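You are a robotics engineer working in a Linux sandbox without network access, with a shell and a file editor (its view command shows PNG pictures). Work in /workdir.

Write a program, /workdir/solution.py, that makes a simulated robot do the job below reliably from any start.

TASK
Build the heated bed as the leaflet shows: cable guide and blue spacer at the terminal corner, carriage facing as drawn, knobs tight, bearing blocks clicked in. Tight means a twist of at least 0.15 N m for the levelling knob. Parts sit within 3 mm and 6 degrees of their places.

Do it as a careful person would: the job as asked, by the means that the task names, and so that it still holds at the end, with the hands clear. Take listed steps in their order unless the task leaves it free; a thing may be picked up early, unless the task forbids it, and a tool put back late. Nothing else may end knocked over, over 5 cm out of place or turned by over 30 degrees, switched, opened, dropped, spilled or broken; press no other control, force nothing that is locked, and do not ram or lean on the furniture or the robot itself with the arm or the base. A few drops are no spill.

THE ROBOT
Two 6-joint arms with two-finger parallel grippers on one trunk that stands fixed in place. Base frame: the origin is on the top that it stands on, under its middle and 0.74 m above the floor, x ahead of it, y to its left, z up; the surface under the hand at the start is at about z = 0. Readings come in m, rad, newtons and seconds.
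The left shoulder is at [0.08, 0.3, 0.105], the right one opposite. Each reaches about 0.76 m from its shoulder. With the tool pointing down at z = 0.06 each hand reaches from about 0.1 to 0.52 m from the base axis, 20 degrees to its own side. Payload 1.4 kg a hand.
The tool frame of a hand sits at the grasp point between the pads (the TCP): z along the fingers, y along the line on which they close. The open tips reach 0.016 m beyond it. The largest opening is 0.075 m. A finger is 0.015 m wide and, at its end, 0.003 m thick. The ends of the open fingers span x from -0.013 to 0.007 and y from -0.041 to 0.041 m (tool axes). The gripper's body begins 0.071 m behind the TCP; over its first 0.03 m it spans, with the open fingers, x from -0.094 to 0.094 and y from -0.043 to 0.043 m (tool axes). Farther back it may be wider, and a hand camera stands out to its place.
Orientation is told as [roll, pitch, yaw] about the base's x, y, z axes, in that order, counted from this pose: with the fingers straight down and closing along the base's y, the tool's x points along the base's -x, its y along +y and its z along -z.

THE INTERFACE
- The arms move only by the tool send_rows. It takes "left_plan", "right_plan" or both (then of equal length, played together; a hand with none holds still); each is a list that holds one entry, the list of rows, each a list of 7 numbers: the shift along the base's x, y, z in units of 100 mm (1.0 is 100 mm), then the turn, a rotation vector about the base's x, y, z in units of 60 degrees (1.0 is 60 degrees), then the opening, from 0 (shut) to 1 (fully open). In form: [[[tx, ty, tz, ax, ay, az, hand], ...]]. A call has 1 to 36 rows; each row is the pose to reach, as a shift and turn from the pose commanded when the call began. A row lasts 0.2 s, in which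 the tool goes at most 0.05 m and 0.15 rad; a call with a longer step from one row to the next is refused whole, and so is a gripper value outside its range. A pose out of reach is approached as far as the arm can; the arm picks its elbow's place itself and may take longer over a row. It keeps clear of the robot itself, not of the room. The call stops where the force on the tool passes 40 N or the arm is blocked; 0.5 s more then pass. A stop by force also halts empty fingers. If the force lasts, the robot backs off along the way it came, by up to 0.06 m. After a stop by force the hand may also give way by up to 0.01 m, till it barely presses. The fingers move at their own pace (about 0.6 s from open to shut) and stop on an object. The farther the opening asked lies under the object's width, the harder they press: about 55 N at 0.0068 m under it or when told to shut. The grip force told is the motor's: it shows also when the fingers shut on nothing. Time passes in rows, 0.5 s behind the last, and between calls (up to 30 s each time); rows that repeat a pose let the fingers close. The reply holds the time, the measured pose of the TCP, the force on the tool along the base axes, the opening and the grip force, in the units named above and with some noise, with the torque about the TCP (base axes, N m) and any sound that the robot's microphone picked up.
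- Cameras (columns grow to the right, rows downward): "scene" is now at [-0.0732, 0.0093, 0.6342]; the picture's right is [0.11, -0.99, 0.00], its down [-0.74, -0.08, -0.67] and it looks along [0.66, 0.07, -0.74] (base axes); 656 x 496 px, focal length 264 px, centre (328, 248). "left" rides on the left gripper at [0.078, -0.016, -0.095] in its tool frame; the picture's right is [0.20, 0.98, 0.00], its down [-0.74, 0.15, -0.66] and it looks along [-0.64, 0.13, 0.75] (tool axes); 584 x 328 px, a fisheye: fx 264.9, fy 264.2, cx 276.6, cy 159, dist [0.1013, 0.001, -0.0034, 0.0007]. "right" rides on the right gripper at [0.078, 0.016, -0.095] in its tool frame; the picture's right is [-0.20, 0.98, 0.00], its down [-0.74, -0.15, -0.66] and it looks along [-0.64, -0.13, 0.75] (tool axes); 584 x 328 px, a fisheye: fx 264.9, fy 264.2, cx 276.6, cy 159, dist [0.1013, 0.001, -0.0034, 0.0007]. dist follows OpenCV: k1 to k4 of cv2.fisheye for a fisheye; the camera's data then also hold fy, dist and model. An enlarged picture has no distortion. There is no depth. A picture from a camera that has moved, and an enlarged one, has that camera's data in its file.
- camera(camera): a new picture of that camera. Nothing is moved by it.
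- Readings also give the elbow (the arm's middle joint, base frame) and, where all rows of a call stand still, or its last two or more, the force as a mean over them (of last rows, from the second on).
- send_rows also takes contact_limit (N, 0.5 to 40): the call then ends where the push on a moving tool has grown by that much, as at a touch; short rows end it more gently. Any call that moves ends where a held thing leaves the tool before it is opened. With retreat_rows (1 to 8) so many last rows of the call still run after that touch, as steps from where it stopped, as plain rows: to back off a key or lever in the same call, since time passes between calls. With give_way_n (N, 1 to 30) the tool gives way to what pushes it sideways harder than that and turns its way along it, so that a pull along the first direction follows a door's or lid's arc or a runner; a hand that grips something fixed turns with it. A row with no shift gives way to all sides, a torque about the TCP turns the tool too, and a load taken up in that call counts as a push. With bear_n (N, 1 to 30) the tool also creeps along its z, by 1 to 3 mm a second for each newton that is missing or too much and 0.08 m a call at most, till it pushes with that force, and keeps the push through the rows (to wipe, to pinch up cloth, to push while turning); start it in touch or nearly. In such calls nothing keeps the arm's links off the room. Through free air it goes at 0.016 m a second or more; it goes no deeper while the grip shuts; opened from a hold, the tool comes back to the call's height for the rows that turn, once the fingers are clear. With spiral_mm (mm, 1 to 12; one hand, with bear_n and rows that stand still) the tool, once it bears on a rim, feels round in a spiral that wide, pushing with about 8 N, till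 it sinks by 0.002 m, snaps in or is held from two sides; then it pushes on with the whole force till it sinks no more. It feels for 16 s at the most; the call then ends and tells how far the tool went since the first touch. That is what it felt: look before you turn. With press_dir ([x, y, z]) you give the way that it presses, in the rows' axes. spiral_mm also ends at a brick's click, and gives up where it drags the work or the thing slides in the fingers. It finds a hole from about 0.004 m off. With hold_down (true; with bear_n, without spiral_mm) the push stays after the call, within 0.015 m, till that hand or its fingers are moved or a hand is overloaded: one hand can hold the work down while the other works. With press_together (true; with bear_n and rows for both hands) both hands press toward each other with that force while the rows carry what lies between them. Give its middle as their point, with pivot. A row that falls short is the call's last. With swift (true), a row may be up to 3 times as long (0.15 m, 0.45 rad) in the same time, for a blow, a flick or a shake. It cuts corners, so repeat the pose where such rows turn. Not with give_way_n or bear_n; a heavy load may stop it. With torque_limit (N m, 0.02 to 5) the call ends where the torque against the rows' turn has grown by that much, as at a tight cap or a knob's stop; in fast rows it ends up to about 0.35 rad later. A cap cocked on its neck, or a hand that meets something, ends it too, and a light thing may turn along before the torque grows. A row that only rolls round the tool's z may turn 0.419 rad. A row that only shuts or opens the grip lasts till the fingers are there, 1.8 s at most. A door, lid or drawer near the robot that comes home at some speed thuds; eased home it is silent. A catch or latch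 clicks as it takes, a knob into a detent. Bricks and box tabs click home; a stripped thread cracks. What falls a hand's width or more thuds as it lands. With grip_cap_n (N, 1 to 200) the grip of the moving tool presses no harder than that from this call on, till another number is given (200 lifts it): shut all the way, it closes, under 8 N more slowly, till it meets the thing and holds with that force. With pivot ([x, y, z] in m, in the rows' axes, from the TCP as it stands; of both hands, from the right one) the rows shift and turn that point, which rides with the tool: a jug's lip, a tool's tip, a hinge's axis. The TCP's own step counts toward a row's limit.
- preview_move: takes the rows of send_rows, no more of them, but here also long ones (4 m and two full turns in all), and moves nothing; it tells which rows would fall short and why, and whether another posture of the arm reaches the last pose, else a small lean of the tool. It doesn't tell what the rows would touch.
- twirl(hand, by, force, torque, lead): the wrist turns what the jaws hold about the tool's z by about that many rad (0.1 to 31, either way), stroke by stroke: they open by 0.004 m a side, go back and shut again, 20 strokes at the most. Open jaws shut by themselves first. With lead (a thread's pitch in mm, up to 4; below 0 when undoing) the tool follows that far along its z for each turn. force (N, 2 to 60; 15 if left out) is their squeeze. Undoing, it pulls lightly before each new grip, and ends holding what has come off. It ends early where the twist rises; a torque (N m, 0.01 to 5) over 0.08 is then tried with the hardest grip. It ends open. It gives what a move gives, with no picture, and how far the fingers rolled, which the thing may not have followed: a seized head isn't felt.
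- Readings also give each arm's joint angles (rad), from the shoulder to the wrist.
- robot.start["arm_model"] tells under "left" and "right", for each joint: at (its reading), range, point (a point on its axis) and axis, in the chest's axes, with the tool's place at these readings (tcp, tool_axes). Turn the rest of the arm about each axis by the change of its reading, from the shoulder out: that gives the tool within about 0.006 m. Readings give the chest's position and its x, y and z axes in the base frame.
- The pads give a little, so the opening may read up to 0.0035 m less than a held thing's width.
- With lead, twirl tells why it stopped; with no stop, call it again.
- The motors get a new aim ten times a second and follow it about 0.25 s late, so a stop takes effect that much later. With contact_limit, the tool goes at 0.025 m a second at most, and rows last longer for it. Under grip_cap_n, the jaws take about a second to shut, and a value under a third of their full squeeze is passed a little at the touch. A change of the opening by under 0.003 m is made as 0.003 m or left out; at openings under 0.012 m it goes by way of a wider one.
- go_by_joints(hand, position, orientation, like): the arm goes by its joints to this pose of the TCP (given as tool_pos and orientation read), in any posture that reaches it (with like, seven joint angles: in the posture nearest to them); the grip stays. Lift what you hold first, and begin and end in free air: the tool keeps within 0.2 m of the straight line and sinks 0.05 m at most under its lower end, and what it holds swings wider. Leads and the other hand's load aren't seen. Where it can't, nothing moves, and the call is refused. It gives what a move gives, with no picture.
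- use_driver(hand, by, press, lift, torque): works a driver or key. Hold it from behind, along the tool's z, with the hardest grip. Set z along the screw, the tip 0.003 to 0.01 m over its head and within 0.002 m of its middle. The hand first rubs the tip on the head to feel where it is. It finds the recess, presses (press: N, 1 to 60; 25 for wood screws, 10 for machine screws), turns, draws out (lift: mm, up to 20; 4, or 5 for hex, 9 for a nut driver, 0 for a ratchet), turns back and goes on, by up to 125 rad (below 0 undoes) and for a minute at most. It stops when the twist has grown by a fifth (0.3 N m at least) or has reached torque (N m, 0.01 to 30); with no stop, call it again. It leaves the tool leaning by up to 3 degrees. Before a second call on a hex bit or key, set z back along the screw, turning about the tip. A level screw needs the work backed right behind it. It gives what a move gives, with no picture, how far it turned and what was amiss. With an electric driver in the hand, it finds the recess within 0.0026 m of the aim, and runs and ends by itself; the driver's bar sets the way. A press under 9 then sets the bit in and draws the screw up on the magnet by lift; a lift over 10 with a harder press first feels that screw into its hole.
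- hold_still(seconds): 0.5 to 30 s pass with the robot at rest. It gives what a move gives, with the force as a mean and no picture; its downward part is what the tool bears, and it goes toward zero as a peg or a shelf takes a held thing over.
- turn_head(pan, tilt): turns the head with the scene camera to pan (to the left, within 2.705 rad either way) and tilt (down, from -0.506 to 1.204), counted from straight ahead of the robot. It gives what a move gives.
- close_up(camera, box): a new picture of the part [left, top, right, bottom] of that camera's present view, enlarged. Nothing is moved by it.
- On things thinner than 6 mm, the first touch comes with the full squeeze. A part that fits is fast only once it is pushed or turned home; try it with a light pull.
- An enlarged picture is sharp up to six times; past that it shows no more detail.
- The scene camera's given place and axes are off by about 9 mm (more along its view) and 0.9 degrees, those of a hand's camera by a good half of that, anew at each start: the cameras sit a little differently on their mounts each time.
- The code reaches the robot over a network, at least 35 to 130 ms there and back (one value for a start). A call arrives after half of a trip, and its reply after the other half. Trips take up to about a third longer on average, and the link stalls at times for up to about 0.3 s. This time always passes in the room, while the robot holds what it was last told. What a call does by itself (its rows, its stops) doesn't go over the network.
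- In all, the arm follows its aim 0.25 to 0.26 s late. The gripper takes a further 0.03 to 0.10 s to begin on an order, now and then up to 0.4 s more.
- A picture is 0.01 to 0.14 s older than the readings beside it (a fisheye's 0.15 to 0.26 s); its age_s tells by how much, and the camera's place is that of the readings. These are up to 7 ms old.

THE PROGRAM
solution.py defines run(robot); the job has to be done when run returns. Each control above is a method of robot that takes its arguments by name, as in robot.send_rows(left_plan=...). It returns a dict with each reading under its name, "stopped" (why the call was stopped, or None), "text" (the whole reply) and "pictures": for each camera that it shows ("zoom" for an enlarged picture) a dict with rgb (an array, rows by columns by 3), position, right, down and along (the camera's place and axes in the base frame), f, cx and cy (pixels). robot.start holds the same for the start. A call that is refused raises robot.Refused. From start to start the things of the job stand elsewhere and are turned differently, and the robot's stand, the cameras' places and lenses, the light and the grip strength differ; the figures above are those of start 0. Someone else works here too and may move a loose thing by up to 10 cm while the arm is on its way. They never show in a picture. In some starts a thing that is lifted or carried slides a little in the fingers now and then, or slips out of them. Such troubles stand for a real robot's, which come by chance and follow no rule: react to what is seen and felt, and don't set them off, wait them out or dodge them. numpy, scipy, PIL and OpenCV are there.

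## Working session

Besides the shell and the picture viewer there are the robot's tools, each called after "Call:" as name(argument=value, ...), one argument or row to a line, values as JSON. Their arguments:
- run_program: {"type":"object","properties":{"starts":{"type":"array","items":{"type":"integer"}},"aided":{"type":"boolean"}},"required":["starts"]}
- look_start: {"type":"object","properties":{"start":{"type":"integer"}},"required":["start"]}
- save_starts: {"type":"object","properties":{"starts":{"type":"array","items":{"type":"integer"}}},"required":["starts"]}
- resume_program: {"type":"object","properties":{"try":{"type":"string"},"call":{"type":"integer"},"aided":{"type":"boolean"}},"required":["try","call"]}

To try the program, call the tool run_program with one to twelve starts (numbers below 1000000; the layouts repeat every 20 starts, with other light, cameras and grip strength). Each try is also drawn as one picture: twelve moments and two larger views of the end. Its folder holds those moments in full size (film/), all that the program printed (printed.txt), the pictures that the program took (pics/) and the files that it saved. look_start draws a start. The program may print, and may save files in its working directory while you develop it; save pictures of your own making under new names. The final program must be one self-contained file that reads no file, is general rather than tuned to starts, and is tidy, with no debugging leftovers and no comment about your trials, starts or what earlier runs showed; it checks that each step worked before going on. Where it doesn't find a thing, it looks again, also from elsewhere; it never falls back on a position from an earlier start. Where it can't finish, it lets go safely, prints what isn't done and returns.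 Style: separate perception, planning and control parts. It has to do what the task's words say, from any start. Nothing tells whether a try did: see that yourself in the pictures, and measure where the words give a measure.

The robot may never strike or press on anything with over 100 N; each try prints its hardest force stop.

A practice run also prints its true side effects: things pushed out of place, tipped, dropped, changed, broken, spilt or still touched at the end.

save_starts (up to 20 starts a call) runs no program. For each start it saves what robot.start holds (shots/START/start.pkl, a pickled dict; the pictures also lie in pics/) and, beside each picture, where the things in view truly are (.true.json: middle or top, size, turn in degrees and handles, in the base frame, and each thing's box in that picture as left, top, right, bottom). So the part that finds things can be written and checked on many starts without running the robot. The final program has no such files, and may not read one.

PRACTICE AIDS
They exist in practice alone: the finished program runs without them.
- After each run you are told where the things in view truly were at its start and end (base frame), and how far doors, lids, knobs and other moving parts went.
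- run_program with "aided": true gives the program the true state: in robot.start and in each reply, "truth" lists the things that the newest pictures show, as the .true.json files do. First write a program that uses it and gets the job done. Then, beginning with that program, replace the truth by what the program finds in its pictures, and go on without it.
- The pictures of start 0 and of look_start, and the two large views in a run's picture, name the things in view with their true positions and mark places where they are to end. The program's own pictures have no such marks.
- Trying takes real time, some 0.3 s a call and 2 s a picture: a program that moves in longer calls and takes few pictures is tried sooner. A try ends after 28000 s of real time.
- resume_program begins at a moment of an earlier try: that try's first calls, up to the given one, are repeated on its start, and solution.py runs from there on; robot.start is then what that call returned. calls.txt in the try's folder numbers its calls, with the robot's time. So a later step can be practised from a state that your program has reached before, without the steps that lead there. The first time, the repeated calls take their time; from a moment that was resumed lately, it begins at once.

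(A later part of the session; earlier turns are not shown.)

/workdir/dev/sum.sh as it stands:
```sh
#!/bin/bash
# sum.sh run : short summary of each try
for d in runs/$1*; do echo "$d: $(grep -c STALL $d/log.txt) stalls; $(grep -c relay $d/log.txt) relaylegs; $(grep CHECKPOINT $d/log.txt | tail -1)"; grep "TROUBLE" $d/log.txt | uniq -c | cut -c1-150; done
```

Call:
run_program(
  starts=[269,289,250,270,238,258,222,223,224,225,226,227],
)

```text
start 269: the program ran to its end; ended at 1655 s after 1552 calls; force stops 0; side effects: none; picture: runs/059_start269/film.png
truly, at the start (base frame, m): heated bed middle [0.386, 0.05, 0.017], turned -80.0 degrees; cable guide middle [0.354, -0.176, 0.009], turned -21.0 degrees; short spacer middle [0.254, -0.258, 0.007], turned -115.0 degrees; tall spacer middle [0.184, -0.229, 0.009], turned -9.0 degrees; tall spacer middle [0.441, -0.118, 0.009], turned 100.0 degrees; tall spacer middle [0.329, -0.284, 0.009], turned 69.0 degrees; bed carriage middle [0.333, 0.353, 0.014], turned -91.0 degrees; levelling knob middle [0.318, -0.39, 0.007], turned -171.0 degrees; levelling knob middle [0.425, -0.171, 0.007], turned -34.0 degrees; levelling knob middle [0.404, -0.263, 0.007], turned 50.0 degrees; levelling knob middle [0.42, -0.334, 0.007], turned -173.0 degrees; bearing block middle [0.621, -0.143, 0.013], turned -174.0 degrees; bearing block middle [0.507, -0.236, 0.013], turned 171.0 degrees; bearing block middle [0.475, -0.409, 0.013], turned -65.0 degrees; leaflet middle [0.644, 0.11, 0.133], turned -95.0 degrees
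truly, at the end (base frame, m): heated bed middle [0.391, 0.054, 0.017], turned -82.0 degrees; tall spacer middle [0.488, -0.019, 0.013], turned 94.0 degrees; bed carriage middle [0.391, 0.054, 0.036], turned -82.0 degrees; levelling knob middle [0.319, -0.043, 0.032], turned -144.0 degrees; levelling knob middle [0.462, 0.15, 0.032], turned 50.0 degrees; levelling knob middle [0.294, 0.125, 0.032], turned 27.0 degrees; levelling knob middle [0.487, -0.018, 0.032], turned -147.0 degrees; bearing block middle [0.504, -0.153, 0.013], turned 88.0 degrees; bearing block middle [0.409, 0.094, 0.039], turned -82.0 degrees; bearing block middle [0.362, 0.087, 0.039], turned -82.0 degrees; leaflet middle [0.644, 0.11, 0.133], turned -95.0 degrees
trouble: a pose is out of the arm's reach
trouble: a pose is out of the right arm's reach
trouble: a pose is out of the right arm's reach
trouble: a pose is out of the right arm's reach
trouble: a pose is out of the right arm's reach
trouble: a pose is out of the right arm's reach
trouble: a pose is out of the right arm's reach
trouble: a pose is out of the right arm's reach
trouble: a pose is out of the right arm's reach
trouble: a pose is out of the right arm's reach
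trouble: a pose is out of the right arm's reach
trouble: a pose is out of the right arm's reach
trouble: a pose is out of the right arm's reach
trouble: a pose is out of the right arm's reach
trouble: a pose is out of the right arm's reach
undone ['bearing block 3']

start 289: the program ran to its end; ended at 757 s after 888 calls; force stops 0; side effects: none; picture: runs/059_start289/film.png
truly, at the start (base frame, m): heated bed middle [0.386, 0.05, 0.017], turned -80.0 degrees; cable guide middle [0.354, -0.176, 0.009], turned -21.0 degrees; short spacer middle [0.254, -0.258, 0.007], turned -115.0 degrees; tall spacer middle [0.184, -0.229, 0.009], turned -9.0 degrees; tall spacer middle [0.441, -0.118, 0.009], turned 100.0 degrees; tall spacer middle [0.329, -0.284, 0.009], turned 69.0 degrees; bed carriage middle [0.333, 0.353, 0.014], turned -91.0 degrees; levelling knob middle [0.318, -0.39, 0.007], turned -171.0 degrees; levelling knob middle [0.425, -0.171, 0.007], turned -34.0 degrees; levelling knob middle [0.404, -0.263, 0.007], turned 50.0 degrees; levelling knob middle [0.42, -0.334, 0.007], turned -173.0 degrees; bearing block middle [0.621, -0.143, 0.013], turned -174.0 degrees; bearing block middle [0.507, -0.236, 0.013], turned 171.0 degrees; bearing block middle [0.475, -0.409, 0.013], turned -65.0 degrees; leaflet middle [0.644, 0.11, 0.133], turned -95.0 degrees
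truly, at the end (base frame, m): heated bed middle [0.386, 0.05, 0.017], turned -80.0 degrees; cable guide middle [0.464, 0.15, 0.013], turned -80.0 degrees; short spacer middle [0.455, 0.149, 0.015], turned -25.0 degrees; tall spacer middle [0.288, 0.118, 0.013], turned 139.0 degrees; bed carriage middle [0.386, 0.051, 0.036], turned -80.0 degrees; levelling knob middle [0.318, -0.39, 0.007], turned -171.0 degrees; levelling knob middle [0.491, 0.15, 0.019], turned 105.0 degrees; levelling knob middle [0.404, -0.263, 0.007], turned 50.0 degrees; levelling knob middle [0.42, -0.334, 0.007], turned -173.0 degrees; bearing block middle [0.621, -0.143, 0.013], turned -174.0 degrees; bearing block middle [0.507, -0.236, 0.013], turned 171.0 degrees; bearing block middle [0.475, -0.409, 0.013], turned -65.0 degrees; filament guide middle [0.285, -0.852, 0.045], turned -90.0 degrees; spool roller middle [0.285, -0.904, 0.02], turned 0.0 degrees; roller rest middle [0.285, -0.91, 0.011], turned -90.0 degrees
trouble: the orange spacer has moved
trouble: the knob 1 sits cocked
trouble: the knob 1 is not seen in its place
trouble: the knob is not seen where it was
trouble: the knob is not seen where it was
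trouble: the knob is not seen where it was
trouble: the knob is not seen where it was
trouble: the knob is not seen where it was
trouble: the knob is not seen where it was
trouble: the knob is not seen where it was
trouble: the knob is not seen where it was
trouble: the knob is not seen where it was
trouble: the knob is not seen where it was
undone ['knob 1', 'knob 2', 'knob 3', 'knob 4', 'bearing block 1', 'bearing block 2', 'bearing block 3']

start 250: the program ran to its end; ended at 1460 s after 1374 calls; force stops 0; side effects: none; picture: runs/059_start250/film.png
truly, at the start (base frame, m): heated bed middle [0.385, 0.072, 0.017], turned -80.0 degrees; cable guide middle [0.259, -0.091, 0.009], turned -74.0 degrees; short spacer middle [0.237, -0.237, 0.007], turned 178.0 degrees; tall spacer middle [0.277, -0.246, 0.009], turned -99.0 degrees; tall spacer middle [0.402, -0.087, 0.009], turned 15.0 degrees; tall spacer middle [0.349, -0.104, 0.009], turned -140.0 degrees; bed carriage middle [0.331, 0.381, 0.014], turned -64.0 degrees; levelling knob middle [0.216, -0.306, 0.007], turned -40.0 degrees; levelling knob middle [0.394, -0.168, 0.007], turned -8.0 degrees; levelling knob middle [0.465, -0.196, 0.007], turned 25.0 degrees; levelling knob middle [0.36, -0.312, 0.007], turned -48.0 degrees; bearing block middle [0.471, -0.117, 0.013], turned 93.0 degrees; bearing block middle [0.638, -0.231, 0.013], turned 103.0 degrees; bearing block middle [0.507, -0.289, 0.013], turned 175.0 degrees; leaflet middle [0.669, 0.04, 0.133], turned -90.0 degrees
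truly, at the end (base frame, m): heated bed middle [0.384, 0.074, 0.017], turned -80.0 degrees; tall spacer middle [0.285, 0.144, 0.013], turned 78.0 degrees; bed carriage middle [0.385, 0.075, 0.036], turned -80.0 degrees; levelling knob middle [0.315, -0.024, 0.032], turned 10.0 degrees; levelling knob middle [0.453, 0.173, 0.032], turned 73.0 degrees; levelling knob middle [0.286, 0.144, 0.032], turned 61.0 degrees; levelling knob middle [0.482, 0.005, 0.032], turned -87.0 degrees; bearing block middle [0.402, 0.115, 0.039], turned 100.0 degrees; bearing block middle [0.391, 0.04, 0.039], turned 100.0 degrees; bearing block middle [0.355, 0.107, 0.039], turned -81.0 degrees; filament guide middle [0.285, -0.852, 0.045], turned -90.0 degrees
undone []

start 270: the program ran to its end; ended at 1519 s after 1344 calls; force stops 0; side effects: none; picture: runs/059_start270/film.png
truly, at the start (base frame, m): heated bed middle [0.385, 0.072, 0.017], turned -80.0 degrees; cable guide middle [0.259, -0.091, 0.009], turned -74.0 degrees; short spacer middle [0.237, -0.237, 0.007], turned 178.0 degrees; tall spacer middle [0.277, -0.246, 0.009], turned -99.0 degrees; tall spacer middle [0.402, -0.087, 0.009], turned 15.0 degrees; tall spacer middle [0.349, -0.104, 0.009], turned -140.0 degrees; bed carriage middle [0.331, 0.381, 0.014], turned -64.0 degrees; levelling knob middle [0.216, -0.306, 0.007], turned -40.0 degrees; levelling knob middle [0.394, -0.168, 0.007], turned -8.0 degrees; levelling knob middle [0.465, -0.196, 0.007], turned 25.0 degrees; levelling knob middle [0.36, -0.312, 0.007], turned -48.0 degrees; bearing block middle [0.471, -0.117, 0.013], turned 93.0 degrees; bearing block middle [0.638, -0.231, 0.013], turned 103.0 degrees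; bearing block middle [0.507, -0.289, 0.013], turned 175.0 degrees; leaflet middle [0.669, 0.04, 0.133], turned -90.0 degrees
truly, at the end (base frame, m): heated bed middle [0.388, 0.075, 0.017], turned -80.0 degrees; tall spacer middle [0.487, 0.004, 0.013], turned 24.0 degrees; bed carriage middle [0.389, 0.075, 0.036], turned -81.0 degrees; levelling knob middle [0.319, -0.023, 0.032], turned 0.0 degrees; levelling knob middle [0.458, 0.173, 0.032], turned 70.0 degrees; levelling knob middle [0.29, 0.145, 0.032], turned 60.0 degrees; levelling knob middle [0.486, 0.005, 0.032], turned -120.0 degrees; bearing block middle [0.407, 0.114, 0.039], turned 99.0 degrees; bearing block middle [0.395, 0.039, 0.039], turned 100.0 degrees; bearing block middle [0.359, 0.106, 0.039], turned -80.0 degrees; filament guide middle [0.285, -0.852, 0.045], turned -90.0 degrees; spool roller middle [0.285, -0.904, 0.02], turned 0.0 degrees; roller rest middle [0.285, -0.91, 0.011], turned -90.0 degrees
undone []

start 238: the program ran to its end; ended at 1517 s after 1259 calls; force stops 0; side effects: none; picture: runs/059_start238/film.png
truly, at the start (base frame, m): heated bed middle [0.408, 0.068, 0.017], turned 86.0 degrees; cable guide middle [0.212, -0.018, 0.009], turned 59.0 degrees; short spacer middle [0.351, -0.204, 0.007], turned 22.0 degrees; tall spacer middle [0.139, -0.115, 0.009], turned -129.0 degrees; tall spacer middle [0.442, -0.104, 0.009], turned 165.0 degrees; tall spacer middle [0.206, -0.14, 0.009], turned -89.0 degrees; bed carriage middle [0.299, 0.389, 0.014], turned 121.0 degrees; levelling knob middle [0.354, -0.315, 0.007], turned -64.0 degrees; levelling knob middle [0.429, -0.182, 0.007], turned -87.0 degrees; levelling knob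 middle [0.433, -0.245, 0.007], turned 0.0 degrees; levelling knob middle [0.564, -0.301, 0.007], turned 91.0 degrees; bearing block middle [0.522, -0.108, 0.013], turned -6.0 degrees; bearing block middle [0.518, -0.217, 0.013], turned -105.0 degrees; bearing block middle [0.619, -0.229, 0.013], turned -179.0 degrees; leaflet middle [0.667, 0.032, 0.133], turned -90.0 degrees
truly, at the end (base frame, m): heated bed middle [0.414, 0.074, 0.017], turned 83.0 degrees; cable guide middle [0.311, 0.002, 0.012], turned 83.0 degrees; bed carriage middle [0.414, 0.074, 0.036], turned 83.0 degrees; levelling knob middle [0.319, 0.001, 0.032], turned -86.0 degrees; levelling knob middle [0.341, 0.17, 0.032], turned -75.0 degrees; levelling knob middle [0.509, 0.148, 0.032], turned 63.0 degrees; levelling knob middle [0.487, -0.021, 0.032], turned 154.0 degrees; bearing block middle [0.386, 0.041, 0.039], turned 83.0 degrees; bearing block middle [0.419, 0.11, 0.039], turned 82.0 degrees; bearing block middle [0.434, 0.035, 0.039], turned -98.0 degrees
trouble: no settled way to take the bearing block
undone []

start 258: the program ran to its end; ended at 1430 s after 1265 calls; force stops 0; side effects: none; picture: runs/059_start258/film.png
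truly, at the start (base frame, m): heated bed middle [0.408, 0.068, 0.017], turned 86.0 degrees; cable guide middle [0.212, -0.018, 0.009], turned 59.0 degrees; short spacer middle [0.351, -0.204, 0.007], turned 22.0 degrees; tall spacer middle [0.139, -0.115, 0.009], turned -129.0 degrees; tall spacer middle [0.442, -0.104, 0.009], turned 165.0 degrees; tall spacer middle [0.206, -0.14, 0.009], turned -89.0 degrees; bed carriage middle [0.299, 0.389, 0.014], turned 121.0 degrees; levelling knob middle [0.354, -0.315, 0.007], turned -64.0 degrees; levelling knob middle [0.429, -0.182, 0.007], turned -87.0 degrees; levelling knob middle [0.433, -0.245, 0.007], turned 0.0 degrees; levelling knob middle [0.564, -0.301, 0.007], turned 91.0 degrees; bearing block middle [0.522, -0.108, 0.013], turned -6.0 degrees; bearing block middle [0.518, -0.217, 0.013], turned -105.0 degrees; bearing block middle [0.619, -0.229, 0.013], turned -179.0 degrees; leaflet middle [0.667, 0.032, 0.133], turned -90.0 degrees
truly, at the end (base frame, m): heated bed middle [0.413, 0.062, 0.017], turned 86.0 degrees; cable guide middle [0.315, -0.017, 0.012], turned 87.0 degrees; tall spacer middle [0.494, -0.027, 0.013], turned 170.0 degrees; bed carriage middle [0.414, 0.062, 0.036], turned 87.0 degrees; levelling knob middle [0.323, -0.017, 0.032], turned -79.0 degrees; levelling knob middle [0.334, 0.152, 0.032], turned -75.0 degrees; levelling knob middle [0.503, 0.142, 0.032], turned 36.0 degrees; levelling knob middle [0.493, -0.028, 0.032], turned 132.0 degrees; bearing block middle [0.416, 0.098, 0.039], turned 87.0 degrees; bearing block middle [0.388, 0.028, 0.039], turned -93.0 degrees; bearing block middle [0.435, 0.025, 0.039], turned -94.0 degrees; filament guide middle [0.285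, -0.852, 0.045], turned -90.0 degrees; spool roller middle [0.285, -0.904, 0.02], turned 0.0 degrees
undone []

start 222: the program ran to its end; ended at 1263 s after 1114 calls; force stops 0; side effects: none; picture: runs/059_start222/film.png
truly, at the start (base frame, m): heated bed middle [0.296, 0.192, 0.017], turned -99.0 degrees; cable guide middle [0.162, -0.014, 0.009], turned 137.0 degrees; short spacer middle [0.116, -0.11, 0.007], turned -58.0 degrees; tall spacer middle [0.205, -0.108, 0.009], turned 39.0 degrees; tall spacer middle [0.224, -0.069, 0.009], turned 105.0 degrees; tall spacer middle [0.17, -0.067, 0.009], turned 162.0 degrees; bed carriage middle [0.261, 0.529, 0.014], turned 138.0 degrees; levelling knob middle [0.296, -0.262, 0.007], turned -8.0 degrees; levelling knob middle [0.275, 0.02, 0.007], turned -179.0 degrees; levelling knob middle [0.376, -0.134, 0.007], turned -96.0 degrees; levelling knob middle [0.347, -0.072, 0.007], turned -102.0 degrees; bearing block middle [0.368, 0.01, 0.013], turned 39.0 degrees; bearing block middle [0.546, -0.092, 0.013], turned -94.0 degrees; bearing block middle [0.474, -0.121, 0.013], turned 95.0 degrees; leaflet middle [0.578, 0.179, 0.133], turned -86.0 degrees
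truly, at the end (base frame, m): heated bed middle [0.297, 0.195, 0.017], turned -99.0 degrees; tall spacer middle [0.368, 0.098, 0.013], turned 74.0 degrees; bed carriage middle [0.296, 0.195, 0.036], turned -99.0 degrees; levelling knob middle [0.2, 0.124, 0.032], turned -27.0 degrees; levelling knob middle [0.368, 0.098, 0.032], turned 156.0 degrees; levelling knob middle [0.394, 0.266, 0.032], turned -65.0 degrees; levelling knob middle [0.226, 0.292, 0.032], turned -136.0 degrees; bearing block middle [0.278, 0.235, 0.039], turned 81.0 degrees; bearing block middle [0.291, 0.16, 0.039], turned -99.0 degrees; bearing block middle [0.326, 0.227, 0.039], turned -99.0 degrees; filament guide middle [0.235, -0.752, 0.045], turned -90.0 degrees; spool roller middle [0.235, -0.804, 0.02], turned 0.0 degrees; roller rest middle [0.235, -0.81, 0.011], turned -90.0 degrees; spool roller middle [0.235, -0.859, 0.02], turned 0.0 degrees; sample spool middle [0.39, -0.81, 0.075], turned -90.0 degrees; spool chock middle [0.39, -0.81, 0.013], turned -90.0 degrees
undone []

start 223: the program ran to its end; ended at 1320 s after 1165 calls; force stops 0; side effects: none; picture: runs/059_start223/film.png
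truly, at the start (base frame, m): heated bed middle [0.28, 0.037, 0.017], turned -107.0 degrees; cable guide middle [0.238, -0.213, 0.009], turned 117.0 degrees; short spacer middle [0.243, -0.335, 0.007], turned -148.0 degrees; tall spacer middle [0.151, -0.205, 0.009], turned 132.0 degrees; tall spacer middle [0.333, -0.155, 0.009], turned -63.0 degrees; tall spacer middle [0.144, -0.162, 0.009], turned 30.0 degrees; bed carriage middle [0.267, 0.334, 0.014], turned 72.0 degrees; levelling knob middle [0.251, -0.452, 0.007], turned -79.0 degrees; levelling knob middle [0.326, -0.235, 0.007], turned 4.0 degrees; levelling knob middle [0.39, -0.24, 0.007], turned 38.0 degrees; levelling knob middle [0.312, -0.326, 0.007], turned -102.0 degrees; bearing block middle [0.462, -0.207, 0.013], turned -112.0 degrees; bearing block middle [0.486, -0.319, 0.013], turned -14.0 degrees; bearing block middle [0.555, -0.288, 0.013], turned 76.0 degrees; leaflet middle [0.591, 0.066, 0.133], turned -89.0 degrees
truly, at the end (base frame, m): heated bed middle [0.272, 0.047, 0.017], turned -106.0 degrees; bed carriage middle [0.272, 0.047, 0.036], turned -106.0 degrees; levelling knob middle [0.331, -0.058, 0.032], turned 27.0 degrees; levelling knob middle [0.213, 0.151, 0.032], turned 67.0 degrees; levelling knob middle [0.376, 0.106, 0.032], turned 21.0 degrees; levelling knob middle [0.167, -0.012, 0.032], turned -100.0 degrees; bearing block middle [0.305, 0.075, 0.039], turned -106.0 degrees; bearing block middle [0.259, 0.088, 0.039], turned 75.0 degrees; bearing block middle [0.262, 0.012, 0.039], turned 75.0 degrees; filament guide middle [0.235, -0.902, 0.045], turned -90.0 degrees
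undone []

start 224: the program ran to its end; ended at 1174 s after 1101 calls; force stops 0; side effects: none; picture: runs/059_start224/film.png
truly, at the start (base frame, m): heated bed middle [0.287, -0.074, 0.017], turned 76.0 degrees; cable guide middle [0.275, -0.271, 0.009], turned -108.0 degrees; short spacer middle [0.326, -0.543, 0.007], turned 58.0 degrees; tall spacer middle [0.247, -0.385, 0.009], turned 117.0 degrees; tall spacer middle [0.344, -0.308, 0.009], turned -70.0 degrees; tall spacer middle [0.365, -0.346, 0.009], turned -19.0 degrees; bed carriage middle [0.375, 0.284, 0.014], turned 47.0 degrees; levelling knob middle [0.312, -0.431, 0.007], turned 25.0 degrees; levelling knob middle [0.462, -0.251, 0.007], turned -115.0 degrees; levelling knob middle [0.427, -0.322, 0.007], turned 115.0 degrees; bearing block middle [0.475, -0.166, 0.013], turned 54.0 degrees; bearing block middle [0.537, -0.237, 0.013], turned -77.0 degrees; bearing block middle [0.494, -0.346, 0.013], turned -99.0 degrees; leaflet middle [0.654, 0.013, 0.133], turned -86.0 degrees
truly, at the end (base frame, m): heated bed middle [0.288, -0.073, 0.017], turned 71.0 degrees; cable guide middle [0.172, -0.123, 0.012], turned 71.0 degrees; bed carriage middle [0.288, -0.072, 0.036], turned 71.0 degrees; levelling knob middle [0.18, -0.126, 0.032], turned 2.0 degrees; levelling knob middle [0.235, 0.035, 0.032], turned -58.0 degrees; levelling knob middle [0.396, -0.02, 0.032], turned 106.0 degrees; levelling knob middle [0.341, -0.181, 0.032], turned -11.0 degrees; bearing block middle [0.3, -0.038, 0.039], turned 71.0 degrees; bearing block middle [0.299, -0.114, 0.039], turned -109.0 degrees; bearing block middle [0.254, -0.099, 0.039], turned -108.0 degrees
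undone []

start 225: the program ran to its end; ended at 1320 s after 1168 calls; force stops 0; side effects: none; picture: runs/059_start225/film.png
truly, at the start (base frame, m): heated bed middle [0.315, 0.146, 0.017], turned -17.0 degrees; cable guide middle [0.24, -0.089, 0.009], turned -10.0 degrees; short spacer middle [0.17, -0.185, 0.007], turned -30.0 degrees; tall spacer middle [0.224, -0.017, 0.009], turned -47.0 degrees; tall spacer middle [0.353, -0.018, 0.009], turned 55.0 degrees; tall spacer middle [0.335, -0.12, 0.009], turned 3.0 degrees; bed carriage middle [0.227, 0.484, 0.014], turned -99.0 degrees; levelling knob middle [0.366, -0.255, 0.007], turned 138.0 degrees; levelling knob middle [0.45, -0.056, 0.007], turned 132.0 degrees; levelling knob middle [0.418, -0.125, 0.007], turned -91.0 degrees; levelling knob middle [0.297, -0.178, 0.007], turned -117.0 degrees; bearing block middle [0.537, -0.07, 0.013], turned 84.0 degrees; bearing block middle [0.529, -0.188, 0.013], turned -159.0 degrees; bearing block middle [0.512, -0.135, 0.013], turned 137.0 degrees; leaflet middle [0.63, 0.197, 0.133], turned -81.0 degrees
truly, at the end (base frame, m): heated bed middle [0.305, 0.141, 0.017], turned -16.0 degrees; tall spacer middle [0.409, 0.199, 0.013], turned 84.0 degrees; bed carriage middle [0.304, 0.142, 0.036], turned -16.0 degrees; levelling knob middle [0.362, 0.036, 0.032], turned -110.0 degrees; levelling knob middle [0.247, 0.247, 0.032], turned 48.0 degrees; levelling knob middle [0.199, 0.083, 0.032], turned -118.0 degrees; levelling knob middle [0.41, 0.199, 0.032], turned -82.0 degrees; bearing block middle [0.339, 0.132, 0.039], turned -15.0 degrees; bearing block middle [0.263, 0.129, 0.039], turned 164.0 degrees; bearing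 block middle [0.277, 0.175, 0.039], turned 164.0 degrees; spool roller middle [0.285, -0.804, 0.02], turned 0.0 degrees; roller rest middle [0.285, -0.81, 0.011], turned -90.0 degrees; spool roller middle [0.285, -0.859, 0.02], turned 0.0 degrees; sample spool middle [0.44, -0.81, 0.075], turned -90.0 degrees
trouble: the knob 2 sits too high
trouble: the bearing block is not seen where it was
trouble: the bearing block is not seen where it was
undone []

start 226: the program ran to its end; ended at 1195 s after 1130 calls; force stops 0; side effects: none; picture: runs/059_start226/film.png
truly, at the start (base frame, m): heated bed middle [0.351, 0.022, 0.017], turned -6.0 degrees; cable guide middle [0.263, -0.214, 0.009], turned -114.0 degrees; short spacer middle [0.34, -0.367, 0.007], turned -54.0 degrees; tall spacer middle [0.053, -0.157, 0.009], turned -105.0 degrees; tall spacer middle [0.184, -0.093, 0.009], turned -92.0 degrees; tall spacer middle [0.345, -0.21, 0.009], turned -91.0 degrees; bed carriage middle [0.242, 0.346, 0.014], turned -98.0 degrees; levelling knob middle [0.386, -0.43, 0.007], turned -94.0 degrees; levelling knob middle [0.38, -0.146, 0.007], turned -79.0 degrees; levelling knob middle [0.271, -0.141, 0.007], turned -76.0 degrees; levelling knob middle [0.474, -0.3, 0.007], turned -66.0 degrees; bearing block middle [0.441, -0.165, 0.013], turned -110.0 degrees; bearing block middle [0.445, -0.217, 0.013], turned -22.0 degrees; bearing block middle [0.479, -0.367, 0.013], turned -74.0 degrees; leaflet middle [0.603, -0.003, 0.133], turned -92.0 degrees
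truly, at the end (base frame, m): heated bed middle [0.353, 0.017, 0.017], turned -8.0 degrees; cable guide middle [0.283, 0.123, 0.012], turned -8.0 degrees; bed carriage middle [0.353, 0.018, 0.036], turned -9.0 degrees; levelling knob middle [0.424, -0.079, 0.032], turned -135.0 degrees; levelling knob middle [0.45, 0.089, 0.032], turned -48.0 degrees; levelling knob middle [0.281, 0.114, 0.032], turned -148.0 degrees; levelling knob middle [0.256, -0.054, 0.032], turned -39.0 degrees; bearing block middle [0.389, 0.012, 0.039], turned -8.0 degrees; bearing block middle [0.321, 0.047, 0.039], turned -9.0 degrees; bearing block middle [0.314, -0.001, 0.039], turned -9.0 degrees; filament guide middle [0.235, -0.902, 0.045], turned -90.0 degrees
trouble: the left hand was stopped: stopped in row 15 (left hand): the held thing left the tool; the commanded pose is now the measured one
trouble: the knob is not seen where it was
undone []

start 227: the program ran to its end; ended at 1360 s after 1296 calls; force stops 0; side effects: none; picture: runs/059_start227/film.png
truly, at the start (base frame, m): heated bed middle [0.296, 0.052, 0.017], turned -88.0 degrees; cable guide middle [0.276, -0.111, 0.009], turned 55.0 degrees; tall spacer middle [0.247, -0.196, 0.009], turned -38.0 degrees; tall spacer middle [0.29, -0.176, 0.009], turned -109.0 degrees; tall spacer middle [0.166, -0.202, 0.009], turned -53.0 degrees; bed carriage middle [0.416, 0.381, 0.014], turned 128.0 degrees; levelling knob middle [0.235, -0.402, 0.007], turned 72.0 degrees; levelling knob middle [0.472, -0.077, 0.007], turned 36.0 degrees; levelling knob middle [0.45, -0.235, 0.007], turned 43.0 degrees; levelling knob middle [0.364, -0.279, 0.007], turned -25.0 degrees; bearing block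 middle [0.473, -0.158, 0.013], turned -30.0 degrees; bearing block middle [0.456, -0.301, 0.013], turned 76.0 degrees; bearing block middle [0.608, -0.283, 0.013], turned -4.0 degrees; leaflet middle [0.628, 0.014, 0.133], turned -88.0 degrees
truly, at the end (base frame, m): heated bed middle [0.304, 0.043, 0.017], turned -90.0 degrees; bed carriage middle [0.304, 0.044, 0.036], turned -90.0 degrees; levelling knob middle [0.22, -0.042, 0.032], turned 116.0 degrees; levelling knob middle [0.389, 0.128, 0.032], turned 64.0 degrees; levelling knob middle [0.39, -0.042, 0.032], turned -41.0 degrees; levelling knob middle [0.219, 0.128, 0.032], turned 52.0 degrees; bearing block middle [0.328, 0.08, 0.039], turned 90.0 degrees; bearing block middle [0.28, 0.08, 0.039], turned 91.0 degrees; bearing block middle [0.304, 0.008, 0.039], turned 90.0 degrees; filament guide middle [0.285, -0.852, 0.045], turned -90.0 degrees; spool roller middle [0.285, -0.904, 0.02], turned 0.0 degrees
trouble: the right hand was stopped: stopped in row 1 (right hand): the held thing left the tool; the commanded pose is now the measured one
undone []
```

```bash
cd /workdir; bash dev/sum.sh 059; grep -n -E "^.{0,12}(leg|TROUBLE|CHECKPOINT)" runs/059_start269/log.txt | tail -48 | cut -c1-200
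```

```text
runs/059_start222: 3 stalls; 4 relaylegs; CHECKPOINT end calls 1112 time 1262.20 real 1465
runs/059_start223: 2 stalls; 3 relaylegs; CHECKPOINT end calls 1163 time 1319.10 real 1403
runs/059_start224: 5 stalls; 0 relaylegs; CHECKPOINT end calls 1099 time 1172.70 real 1416
runs/059_start225: 4 stalls; 3 relaylegs; CHECKPOINT end calls 1166 time 1319.10 real 1501
      1 TROUBLE install the knob 2 sits too high 
      2 TROUBLE install the bearing block is not seen where it was 
runs/059_start226: 4 stalls; 1 relaylegs; CHECKPOINT end calls 1128 time 1194.20 real 1350
      1 TROUBLE install the left hand was stopped: stopped in row 15 (left hand): the held thing left the tool; the commanded pose is now the measured
      1 TROUBLE install the knob is not seen where it was 
runs/059_start227: 6 stalls; 5 relaylegs; CHECKPOINT end calls 1294 time 1358.80 real 1488
      1 TROUBLE install the right hand was stopped: stopped in row 1 (right hand): the held thing left the tool; the commanded pose is now the measure
runs/059_start238: 0 stalls; 8 relaylegs; CHECKPOINT end calls 1257 time 1515.30 real 1640
      1 TROUBLE install no settled way to take the bearing block 
runs/059_start250: 2 stalls; 5 relaylegs; CHECKPOINT end calls 1372 time 1458.90 real 1634
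runs/059_start258: 3 stalls; 3 relaylegs; CHECKPOINT end calls 1263 time 1429.00 real 1627
runs/059_start269: 6 stalls; 6 relaylegs; CHECKPOINT end calls 1550 time 1654.10 real 1752
      1 TROUBLE install a pose is out of the arm's reach 
     11 TROUBLE install a pose is out of the right arm's reach 
      3 TROUBLE clear_way a pose is out of the right arm's reach 
runs/059_start270: 1 stalls; 5 relaylegs; CHECKPOINT end calls 1342 time 1517.80 real 1651
runs/059_start289: 11 stalls; 3 relaylegs; CHECKPOINT end calls 886 time 755.90 real 830
      1 TROUBLE install the orange spacer has moved 
      1 TROUBLE install the knob 1 sits cocked 
      1 TROUBLE install the knob 1 is not seen in its place 
     10 TROUBLE install the knob is not seen where it was 
1063:leg knob 2 right 0 28.00 [425.7 -343.2 0.0 | 15.0 0.0]  [493.8 -11.4 25.0 | 39.0 0.0] 0.52 -0.87
1078:CHECKPOINT held knob 2 calls 900 time 916.00 real 950
1525:CHECKPOINT knob 2 calls 1252 time 1274.10 real 1334
1526:leg knob 3 right 0 8.00 [309.5 -382.8 0.0 | 15.0 0.0]  [323.0 -37.2 25.0 | 38.1 0.0] 0.92 0.94
1543:CHECKPOINT held knob 3 calls 1266 time 1290.00 real 1347
1680:CHECKPOINT knob 3 calls 1370 time 1433.90 real 1538
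1681:leg bearing block 1 right 0 15.00 [497.8 -234.5 0.0 | 165.0 0.0] relay [235.0 -75.0 0.0 | 30.0 0.0] 0.81 0.81
1698:CHECKPOINT held bearing block 1 calls 1381 time 1471.70 real 1580
1710:leg bearing block 1 left 90 8.00 [235.3 -74.8 0.0 | 30.2 0.0]  [411.5 94.5 25.0 | -82.2 0.0] 0.93 0.07
1732:CHECKPOINT held bearing block 1 calls 1410 time 1505.50 real 1603
1772:CHECKPOINT bearing block 1 calls 1444 time 1530.90 real 1633
1773:leg bearing block 2 right 90 28.00 [474.5 -407.6 0.0 | 60.0 0.0]  [364.0 85.7 25.0 | -82.4 0.0] 0.49 -0.49
1784:leg bearing block 2 right 90 28.00 [470.1 -406.4 0.0 | 114.0 0.0]  [364.0 85.7 25.0 | -82.4 0.0] 0.38 -0.49
1801:CHECKPOINT held bearing block 2 calls 1464 time 1554.20 real 1652
1851:CHECKPOINT bearing block 2 calls 1499 time 1583.20 real 1690
1852:leg bearing block 3 right 56 50.00 [616.0 -142.6 -0.0 | 0.0 0.0] relay [485.0 -150.0 0.0 | -60.0 0.0] -1.90 -1.60
1875:CHECKPOINT held bearing block 3 calls 1517 time 1614.80 real 1719
1888:TROUBLE install a pose is out of the arm's reach 
1889:CHECKPOINT trouble 1521 calls 1521 time 1619.90 real 1725
1892:TROUBLE install a pose is out of the right arm's reach 
1893:CHECKPOINT trouble 1523 calls 1523 time 1622.30 real 1726
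1895:TROUBLE install a pose is out of the right arm's reach 
1896:CHECKPOINT trouble 1524 calls 1524 time 1623.80 real 1728
1898:TROUBLE install a pose is out of the right arm's reach 
1899:CHECKPOINT trouble 1525 calls 1525 time 1625.20 real 1729
1901:TROUBLE install a pose is out of the right arm's reach 
1902:CHECKPOINT trouble 1526 calls 1526 time 1626.70 real 1731
1904:TROUBLE install a pose is out of the right arm's reach 
1905:CHECKPOINT trouble 1527 calls 1527 time 1628.10 real 1732
1907:TROUBLE install a pose is out of the right arm's reach 
1908:CHECKPOINT trouble 1528 calls 1528 time 1629.60 real 1734
1910:TROUBLE install a pose is out of the right arm's reach 
1911:CHECKPOINT trouble 1529 calls 1529 time 1631.00 real 1735
1913:TROUBLE install a pose is out of the right arm's reach 
1914:CHECKPOINT trouble 1530 calls 1530 time 1632.40 real 1736
1916:TROUBLE install a pose is out of the right arm's reach 
1917:CHECKPOINT trouble 1531 calls 1531 time 1633.80 real 1738
1919:TROUBLE install a pose is out of the right arm's reach 
1920:CHECKPOINT trouble 1532 calls 1532 time 1635.30 real 1739
1922:TROUBLE install a pose is out of the right arm's reach 
1923:CHECKPOINT trouble 1533 calls 1533 time 1636.70 real 1741
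1925:TROUBLE clear_way a pose is out of the right arm's reach 
1926:CHECKPOINT trouble 1534 calls 1534 time 1638.20 real 1742
1928:TROUBLE clear_way a pose is out of the right arm's reach 
1929:CHECKPOINT trouble 1535 calls 1535 time 1639.60 real 1743
1931:TROUBLE clear_way a pose is out of the right arm's reach 
1932:CHECKPOINT trouble 1536 calls 1536 time 1641.10 real 1745
1947:CHECKPOINT end calls 1550 time 1654.10 real 1752
```

```bash
cd /workdir; grep -n -E "CHECKPOINT (held knob 1|carriage)" runs/059_start289/log.txt; awk '/CHECKPOINT carriage/{f=1} f' runs/059_start289/log.txt | grep -v -E "^.{0,10} +(send|preview)" | cut -c1-230 | head -90
```

```text
744:CHECKPOINT carriage calls 622 time 500.10 real 562
761:CHECKPOINT held knob 1 calls 635 time 519.80 real 576
797:CHECKPOINT held knob 1 calls 669 time 552.70 real 597
CHECKPOINT carriage calls 622 time 500.10 real 562
   .623 t509.6 l n19 lag[-0.2 -0.7  0.5  0.5 -0.3 -0.4] at[135.2 506.9 151. ] y70.0 F[2.5 2.7 2. ] w21.4/0 Tz0.09   
leg knob 1 right 0 8.00 [404.3 -171.0 0.0 | 0.0 0.0] relay [210.0 -25.0 0.0 | 60.0 0.0] 0.90 0.93
   .626 t513.3 r n15 lag[ 0.2  0.7 -1.2  0.   0.5  0.6] at[ 400.7 -169.4   73.9] y0.6 F[-1.3 -1.1  0. ] w54.1/0 Tz0.05   
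   .627 t514.3 r n2 lag[ 0.1  0.7 -0.   0.3  0.5  0.7] at[ 404.  -170.6   61.3] y0.4 F[0.5 0.5 2.4] w54.1/0 Tz0.02   
  parts d210 [('kn', '[388.9 -261.1 0.0 | 15.0 0.0]'), ('kn', '[411.1 -168.7 0.0 | 0.0 0.0]'), ('kn', '[405.2 -331.4 0.0 | 0.0 0.0]'), ('be', '[460.8 -406.6 0.0 | 120.0 0.0]'), ('be', '[605.4 -142.5 0.0 | 0.0 0.0]')]
  fit knob ['d211'] [411.1 -168.7 0.0 | 0.0 0.0] -> [411.3 -168.8 -1.1 | -3.9 0.6] 0.91 221 [0.07 0.02 0.08]
  fit knob ['d212'] [411.1 -168.7 0.0 | 10.0 0.0] -> [411.3 -168.8 -1.1 | -3.9 0.6] 0.91 221 [0.07 0.02 0.08]
  fit knob ['d213'] [411.1 -168.7 0.0 | 20.0 0.0] -> [411.3 -168.8 -1.1 | 26.1 0.6] 0.91 221 [0.06 0.04 0.08]
   .630 t515.9 r n2 lag[-0.1  0.3  0.4 -0.4  0.8  0.6] at[ 409.5 -169.    34. ] y-3.8 F[ 0.7 -0.5  2.2] w54.1/0 Tz0.07   
   .631 t516.6 r n1 lag[ 0.3  0.1  0.7 -0.5  0.4  0.3] at[ 411.4 -169.7   28.3] y-4.2 F[3.  1.9 1.2] w54.1/0 Tz-0.01   
   .632 t517.4 r n1 lag[ 0.2  0.6  0.1 -0.1 -0.4 -0.3] at[ 409.8 -169.1   20.3] y-4.0 F[-1.6 -1.2  1. ] w54.1/0 Tz-0.10   
  fit knob ['d214'] [411.3 -168.8 -1.1 | -3.9 0.0] -> [412.1 -168.4 -1.4 | -4.1 0.2] 0.94 253 [0.07 0.02 0.06]
   .634 t519.0 r n1 lag[ 0.2  0.6 -0.   0.1 -0.3 -0.3] at[ 409.6 -168.6   19.7] y-4.0 F[-1.2 -1.1  2.9] w38.6/27 Tz-0.04 {'grip_cap_n': 25}  
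   .635 t519.8 r n1 lag[ 0.3 -1.4 -0.9  0.9 -0.3 -0.1] at[ 409.1 -168.5   34.5] y-3.9 F[-0.6 -0.4 -3.9] w38.6/26 Tz-0.03   
CHECKPOINT held knob 1 calls 635 time 519.80 real 576
   .636 t522.5 r n10 lag[ 0.3  1.1 -0.2 -0.3 -0.4  0.3] at[208.6 -28.6  49.8] y59.5 F[0.7 0.5 2.9] w38.6/26 Tz-0.02   
   .637 t523.4 r n2 lag[ 0.4  1.1 -0.6 -0.1  0.3 -0.3] at[209.6 -29.2  34.3] y59.7 F[-2.  -2.7  0.6] w38.6/27 Tz-0.06   
  fit knob ['d215'] [211.0 -27.0 13.2 | 59.6 0.3] -> [211.5 -26.5 12.9 | 59.6 0.6] 0.98 256 [0.07 0.02 0.06]
  in tool [0.6 -0.0 21.3 | -179.9 171.7] -> [0.7 -0.1 21.3 | -179.7 171.2] [ 0.75 -0.23 -0.27 -0.38  0.47 -0.05]
   .640 t524.3 r n1 lag[ 0.2  1.  -0.4 -0.3 -0.5 -0.2] at[208.1 -27.6  31.3] y60.4 F[ 0.3 -0.6  1.8] w38.6/27 Tz-0.02   
   .641 t525.1 r n1 lag[-0.2  1.  -0.3 -0.3 -0.4  0.4] at[208.9 -26.8  29.1] y60.2 F[-0.2  0.2  0.2] w38.6/26 Tz0.02   
   .642 t525.8 r n1 lag[-0.1  0.9 -0.3 -0.   0.3  0.3] at[210.8 -26.8  26.6] y60.0 F[-0.2  0.8  1.7] w38.6/26 Tz0.00   
   .643 t526.6 r n1 lag[ 0.3  0.8 -0.4 -0.  -0.2 -0.2] at[209.7 -27.2  23.5] y60.1 F[-0.2 -0.3  0.5] w38.6/26 Tz-0.04   
   .644 t527.3 r n1 lag[ 0.4  0.7 -0.1 -0.1  0.4 -0.1] at[211.1 -26.   21.3] y60.1 F[1.3 0.2 2.7] w38.6/26 Tz-0.02   
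   .645 t528.0 r n1 lag[ 0.4  0.4  0.2 -0.4 -0.4  0.5] at[210.1 -26.4  19.3] y60.2 F[2.7 1.5 3. ] w38.6/26 Tz0.01   
   .646 t528.8 r n1 lag[ 0.5 -0.5  0.3 -0.3 -0.4  0.6] at[210.1 -26.4  19.4] y60.2 F[2.5 3.  1.1] w38.6/27 Tz0.03   
   .647 t529.5 r n1 lag[ 0.5  0.6  0.3 -0.1 -0.5  0.6] at[209.9 -26.2  18.9] y60.3 F[3.8 1.2 6.4] w38.6/27 Tz0.05   
   .648 t530.3 r n1 lag[ 0.  -0.1 -0.7  0.3 -0.1  0.2] at[210.1 -25.8  19.3] y60.3 F[-1.4 -1.4 -0.5] w38.6/26 Tz0.01   
   .649 t531.2 r n1 lag[ 0.   0.  -0.8  0.4 -0.   0.2] at[210.  -26.   19.5] y60.3 F[-0.3 -1.  -0.5] w45.6/0 Tz-0.01   
   .650 t532.0 r n1 lag[ 0.1 -0.8 -1.   1.1  0.1  0.3] at[211.1 -23.9  37. ] y60.3 F[-0.2 -1.  -2.8] w45.6/0 Tz0.00   
   .651 t537.9 r n19 lag[-0.7 -0.3 -1.1  1.   0.2 -0.1] at[ 134.2 -503.   147.2] y-70.2 F[ 0.9  0.7 -3.2] w45.6/0 Tz0.02   
leg knob 1 left 0 8.00 [211.5 -23.4 0.0 | 60.0 0.0]  [443.2 151.3 25.0 | 39.9 0.0] 0.94 0.75
   .653 t543.0 l n22 lag[ 0.1  0.2 -0.2 -0.4  0.2  0.1] at[209.  -25.7  74.7] y-60.0 F[-0.8  6.6 -1.1] w53.6/0 Tz-0.09   
   .654 t543.9 l n2 lag[-0.4  0.4  0.4 -0.5  0.3 -0.3] at[210.4 -21.1  60.6] y-60.1 F[ 0.7 -4.2  2. ] w53.6/0 Tz0.05   
  parts d216 [('kn', '[210.4 -25.7 0.0 | 0.0 0.0]'), ('be', '[460.4 -406.4 0.0 | 120.0 0.0]')]
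  fit knob ['d217'] [210.4 -25.7 0.0 | 0.0 0.0] -> [210.5 -26.3 -0.6 | 0.3 0.6] 0.98 277 [0.04 0.05 0.06]
  fit knob ['d218'] [210.4 -25.7 0.0 | 10.0 0.0] -> [210.5 -26.3 -0.6 | 0.3 0.6] 0.97 276 [0.04 0.05 0.06]
  fit knob ['d219'] [210.4 -25.7 0.0 | 20.0 0.0] -> [210.5 -26.3 -0.6 | 30.4 0.6] 0.97 275 [0.02 0.06 0.07]
   .659 t545.7 l n2 lag[ 0.2  0.2  1.1 -1.2 -0.4  0.3] at[210.6 -24.6  37.1] y-59.7 F[ 1.8 -1.3  1.7] w53.6/0 Tz-0.02   
   .660 t546.5 l n1 lag[ 0.2  0.2  0.8 -0.9 -0.4  0.5] at[210.6 -25.2  30.3] y-59.7 F[ 1.2 -1.5  1.2] w53.6/0 Tz0.01   
   .661 t547.2 l n1 lag[ 0.3  0.4  1.  -1.2 -0.4  0.6] at[210.7 -25.9  25.7] y-59.8 F[0.6 0.1 1.4] w53.6/0 Tz-0.02   
   .662 t548.0 l n1 lag[ 0.2  0.8  0.5 -0.8 -0.5  0.6] at[209.5 -24.7  22.4] y-59.8 F[ 0.1 -0.4  2.1] w53.6/0 Tz-0.02   
   .663 t548.7 l n1 lag[ 0.2  0.8 -0.5  0.4 -0.4  0.4] at[209.4 -24.9  21.1] y-59.5 F[-2.   3.4 -0.1] w53.6/0 Tz-0.05   
   .664 t549.4 l n1 lag[ 0.2  0.6 -0.2 -0.6 -0.5 -0.3] at[210.4 -26.8  20.3] y-59.7 F[-0.2  1.6  0.9] w53.6/0 Tz0.03   
   .665 t550.2 l n1 lag[-0.2 -1.   0.6  0.2 -0.4 -0.2] at[210.3 -25.3  20.8] y-59.8 F[ 2.6 -6.3 -0.5] w53.6/0 Tz0.02   
  fit knob ['d220'] [210.5 -26.3 -0.6 | -59.7 0.0] -> [210.6 -26.7 0.0 | -59.6 0.3] 0.99 316 [0.05 0.01 0.05]
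   .668 t551.9 l n1 lag[-0.1 -0.7  0.1  0.2 -0.3 -0.1] at[209.8 -23.   20.6] y-59.8 F[ 0.3 -2.1 -0.1] w38.6/21 Tz0.05 {'grip_cap_n': 25}  
   .669 t552.7 l n1 lag[-0.3 -1.3 -0.3  0.2 -0.4 -0.4] at[209.7 -23.1  38.6] y-59.8 F[-0.7 -1.1 -3.1] w38.6/21 Tz0.03   
CHECKPOINT held knob 1 calls 669 time 552.70 real 597
   .670 t556.7 l n16 lag[-0.1 -0.9  1.  -1.1  0.6  0.1] at[442.8 149.7  84.9] y40.1 F[ 9.2 -3.4  2.2] w38.6/21 Tz0.02   
   .671 t557.6 l n2 lag[ 0.3  0.5  0.1 -0.5  0.5 -0.5] at[439.8 150.8  65.2] y40.0 F[ 3.2 -0.7  1.1] w38.6/21 Tz0.04   
  fit knob ['d221'] [442.2 152.8 44.7 | 40.1 0.2] -> [443.0 151.9 44.4 | 39.9 0.3] 0.93 200 [0.09 0.03 0.07]
  in tool [-0.7 -0.0 20.9 | 179.8 172.0] -> [-0.7 -1.1 21.2 | 180.0 172.1] [-0.01 -1.13 -0.33  0.05 -0.11 -0.18]
  fit heated bed ['d222'] [374.1 52.9 0.0 | -80.1 0.0] -> [373.6 53.0 -0.7 | -80.2 0.4] 0.99 314 [0.1  0.11 0.16]
  fit heated bed ['d223', 'd224'] [373.6 53.0 -0.7 | -80.2 0.4] -> [373.5 52.9 -0.4 | -80.3 0.3] 0.98 430 [0.06 0.06 0.1 ]
   .675 t559.0 l n2 lag[ 0.3 -1.3  0.4 -0.8 -0.5 -0.3] at[438.5 150.7  56.8] y39.6 F[ 4.8 -1.  -0.6] w38.6/22 Tz0.02   
  fit knob ['d225'] [441.5 152.4 35.9 | 39.7 0.3] -> [441.4 152.4 35.9 | 39.8 0.3] 0.94 221 [0.08 0.02 0.07]
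  in tool [-0.7 -1.1 21.2 | 180.0 172.1] -> [-0.6 -1.1 21.2 | 179.9 172.1] [-0.04  0.    0.03  0.02 -0.04  0.09]
  fit heated bed ['d226'] [373.5 52.9 0.0 | -80.3 0.0] -> [373.5 53.3 0.1 | -80.2 0.4] 0.99 347 [0.1  0.1  0.17]
  fit heated bed ['d227', 'd228'] [373.5 53.3 0.1 | -80.2 0.4] -> [373.4 53.3 0.3 | -80.3 0.4] 0.99 410 [0.06 0.07 0.09]
   .679 t560.2 l n1 lag[-0.2 -1.1  0.7 -1.  -0.6 -0.3] at[440.1 150.9  57.9] y39.6 F[ 3.1 -1.3  1. ] w38.6/21 Tz0.05   
   .680 t561.0 l n1 lag[ 0.2 -0.6 -0.4  0.5 -0.4 -0.2] at[435.4 151.4  57.1] y39.5 F[ 6.  -1.  -0.3] w38.6/21 Tz-0.01   
   .681 t561.7 l n1 lag[ 0.1  0.6 -1.  -0.6  0.2  0.1] at[437.8 151.4  56.1] y39.7 F[-7.8  3.4 -1.8] w38.6/22 Tz-0.08   
   .682 t562.5 l n1 lag[ 0.2  0.5 -0.5  0.3 -0.3 -0.1] at[440.1 149.7  59.3] y39.3 F[-7.7  2.2 -1.8] w38.6/20 Tz0.08   
   .683 t563.2 l n1 lag[ 0.1  0.6 -0.6  0.7 -0.4  0.4] at[439.8 149.8  59.5] y39.4 F[-1.9  0.6  0. ] w38.6/20 Tz-0.03   
   .684 t563.9 l n1 lag[ 0.1  0.6 -0.5  0.2 -0.3  0.3] at[438.5 150.1  60.2] y39.6 F[-5.2  2.4 -2.1] w38.6/21 Tz-0.02   
  centred [  0.69  -0.07 -13.6 ]
   .685 t564.7 l n1 lag[ 0.2  0.5  0.1 -0.3 -0.3  0.4] at[440.1 149.6  56.5] y39.6 F[-0.2 -0.2  0.1] w38.6/21 Tz0.01   
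   .686 t565.4 l n1 lag[ 0.1  0.5  0.2 -0.6 -0.3  0.2] at[438.9 150.   53.7] y39.7 F[ 4.6 -0.6  2.6] w38.6/21 Tz-0.01   
   .687 t566.2 l n1 lag[ 0.1  0.5  0.6 -1.  -0.3 -0.5] at[438.9 150.   53.2] y39.7 F[-1.7  0.4  1.4] w38.6/21 Tz0.07   
   .688 t566.9 l n1 lag[ 0.1  0.5  0.8 -1.3 -0.2 -0.7] at[438.9 150.   53.2] y39.7 F[-0.6 -0.9  3.1] w38.6/21 Tz0.01   
   .689 t567.6 l n1 lag[-0.   0.6  0.9 -1.4 -0.3 -0.3] at[438.8 149.5  53.2] y39.3 F[0.3 0.  4.2] w38.6/21 Tz0.01   
   .690 t568.4 l n1 lag[-0.3  0.8  0.7 -1.3 -0.2  0.6] at[438.9 150.1  52.9] y39.4 F[ 0.9 -1.6  4.2] w38.6/21 Tz-0.04   
   .691 t569.1 l n1 lag[-0.3  0.8  0.9 -1.4 -0.1  0.6] at[438.8 149.9  52.7] y39.4 F[-4.6  0.4  2.5] w38.6/21 Tz-0.03   
   .692 t569.9 l n1 lag[ 0.3  1.   0.9 -1.5  0.8  0.7] at[438.9 149.8  53.3] y39.4 F[ 5.  -1.1  7.3] w38.6/21 Tz-0.04   
  down [ 0.31  0.23 -6.78  0.16  0.15  0.19]
   .693 t570.6 l n1 lag[ 0.  -0.4  0.  -0.3  0.2  0.1] at[439.2 149.7  53.8] y39.4 F[-1.4 -0.5 -0.8] w38.6/21 Tz0.01   
   .694 t571.5 l n1 lag[ 0.1 -0.4  0.1 -0.3  0.2  0.1] at[439.3 149.7  53.8] y39.4 F[-1.9  0.9 -1.2] w45.6/0 Tz-0.01   
   .695 t572.3 l n1 lag[ 0.  -1.  -0.5  0.5  0.2  0.1] at[439.4 149.5  73. ] y39.4 F[-1.  -0.2 -3.3] w45.6/0 Tz-0.02   
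  fit heated bed ['d229'] [373.4 53.3 0.0 | -80.3 0.0] -> [373.4 54.1 1.1 | -80.1 0.4] 1.00 259 [0.11 0.15 0.17]
  fit heated bed ['d230', 'd231'] [373.4 54.1 1.1 | -80.1 0.4] -> [373.2 54.0 1.1 | -80.2 0.5] 0.97 420 [0.06 0.08 0.14]
  fit knob ['d232'] [442.4 152.0 29.5 | -80.2 0.5] -> [441.5 150.4 34.0 | -79.9 10.4] 0.93 235 [0.03 0.04 0.07]
  fit knob ['d233'] [442.4 152.0 29.5 | -70.2 0.5] -> [441.5 150.4 34.0 | -79.9 10.4] 0.93 236 [0.03 0.04 0.07]
  fit knob ['d234'] [442.4 152.0 29.5 | -60.2 0.5] -> [441.5 150.4 33.9 | -50.4 10.4] 0.93 236 [0.02 0.05 0.07]
  seat knob 1 [ 1.4  -1.16  6.73  9.45  3.31 29.7 ] 0.93
TROUBLE install the knob 1 sits cocked 
CHECKPOINT trouble 697 calls 697 time 572.30 real 620
   .698 t573.6 l n1 lag[-0.  -0.6  0.1 -0.2  0.1  0.1] at[439.6 149.4  72.7] y39.4 F[-0.5 -0.2 -1. ] w45.6/0 Tz0.02   
   .699 t574.5 l n1 lag[-0.1 -0.6  0.1 -0.2  0.1  0. ] at[439.5 149.4  72.8] y39.4 F[-0.6 -0.8 -1.2] w51.7/0 Tz0.00   
```

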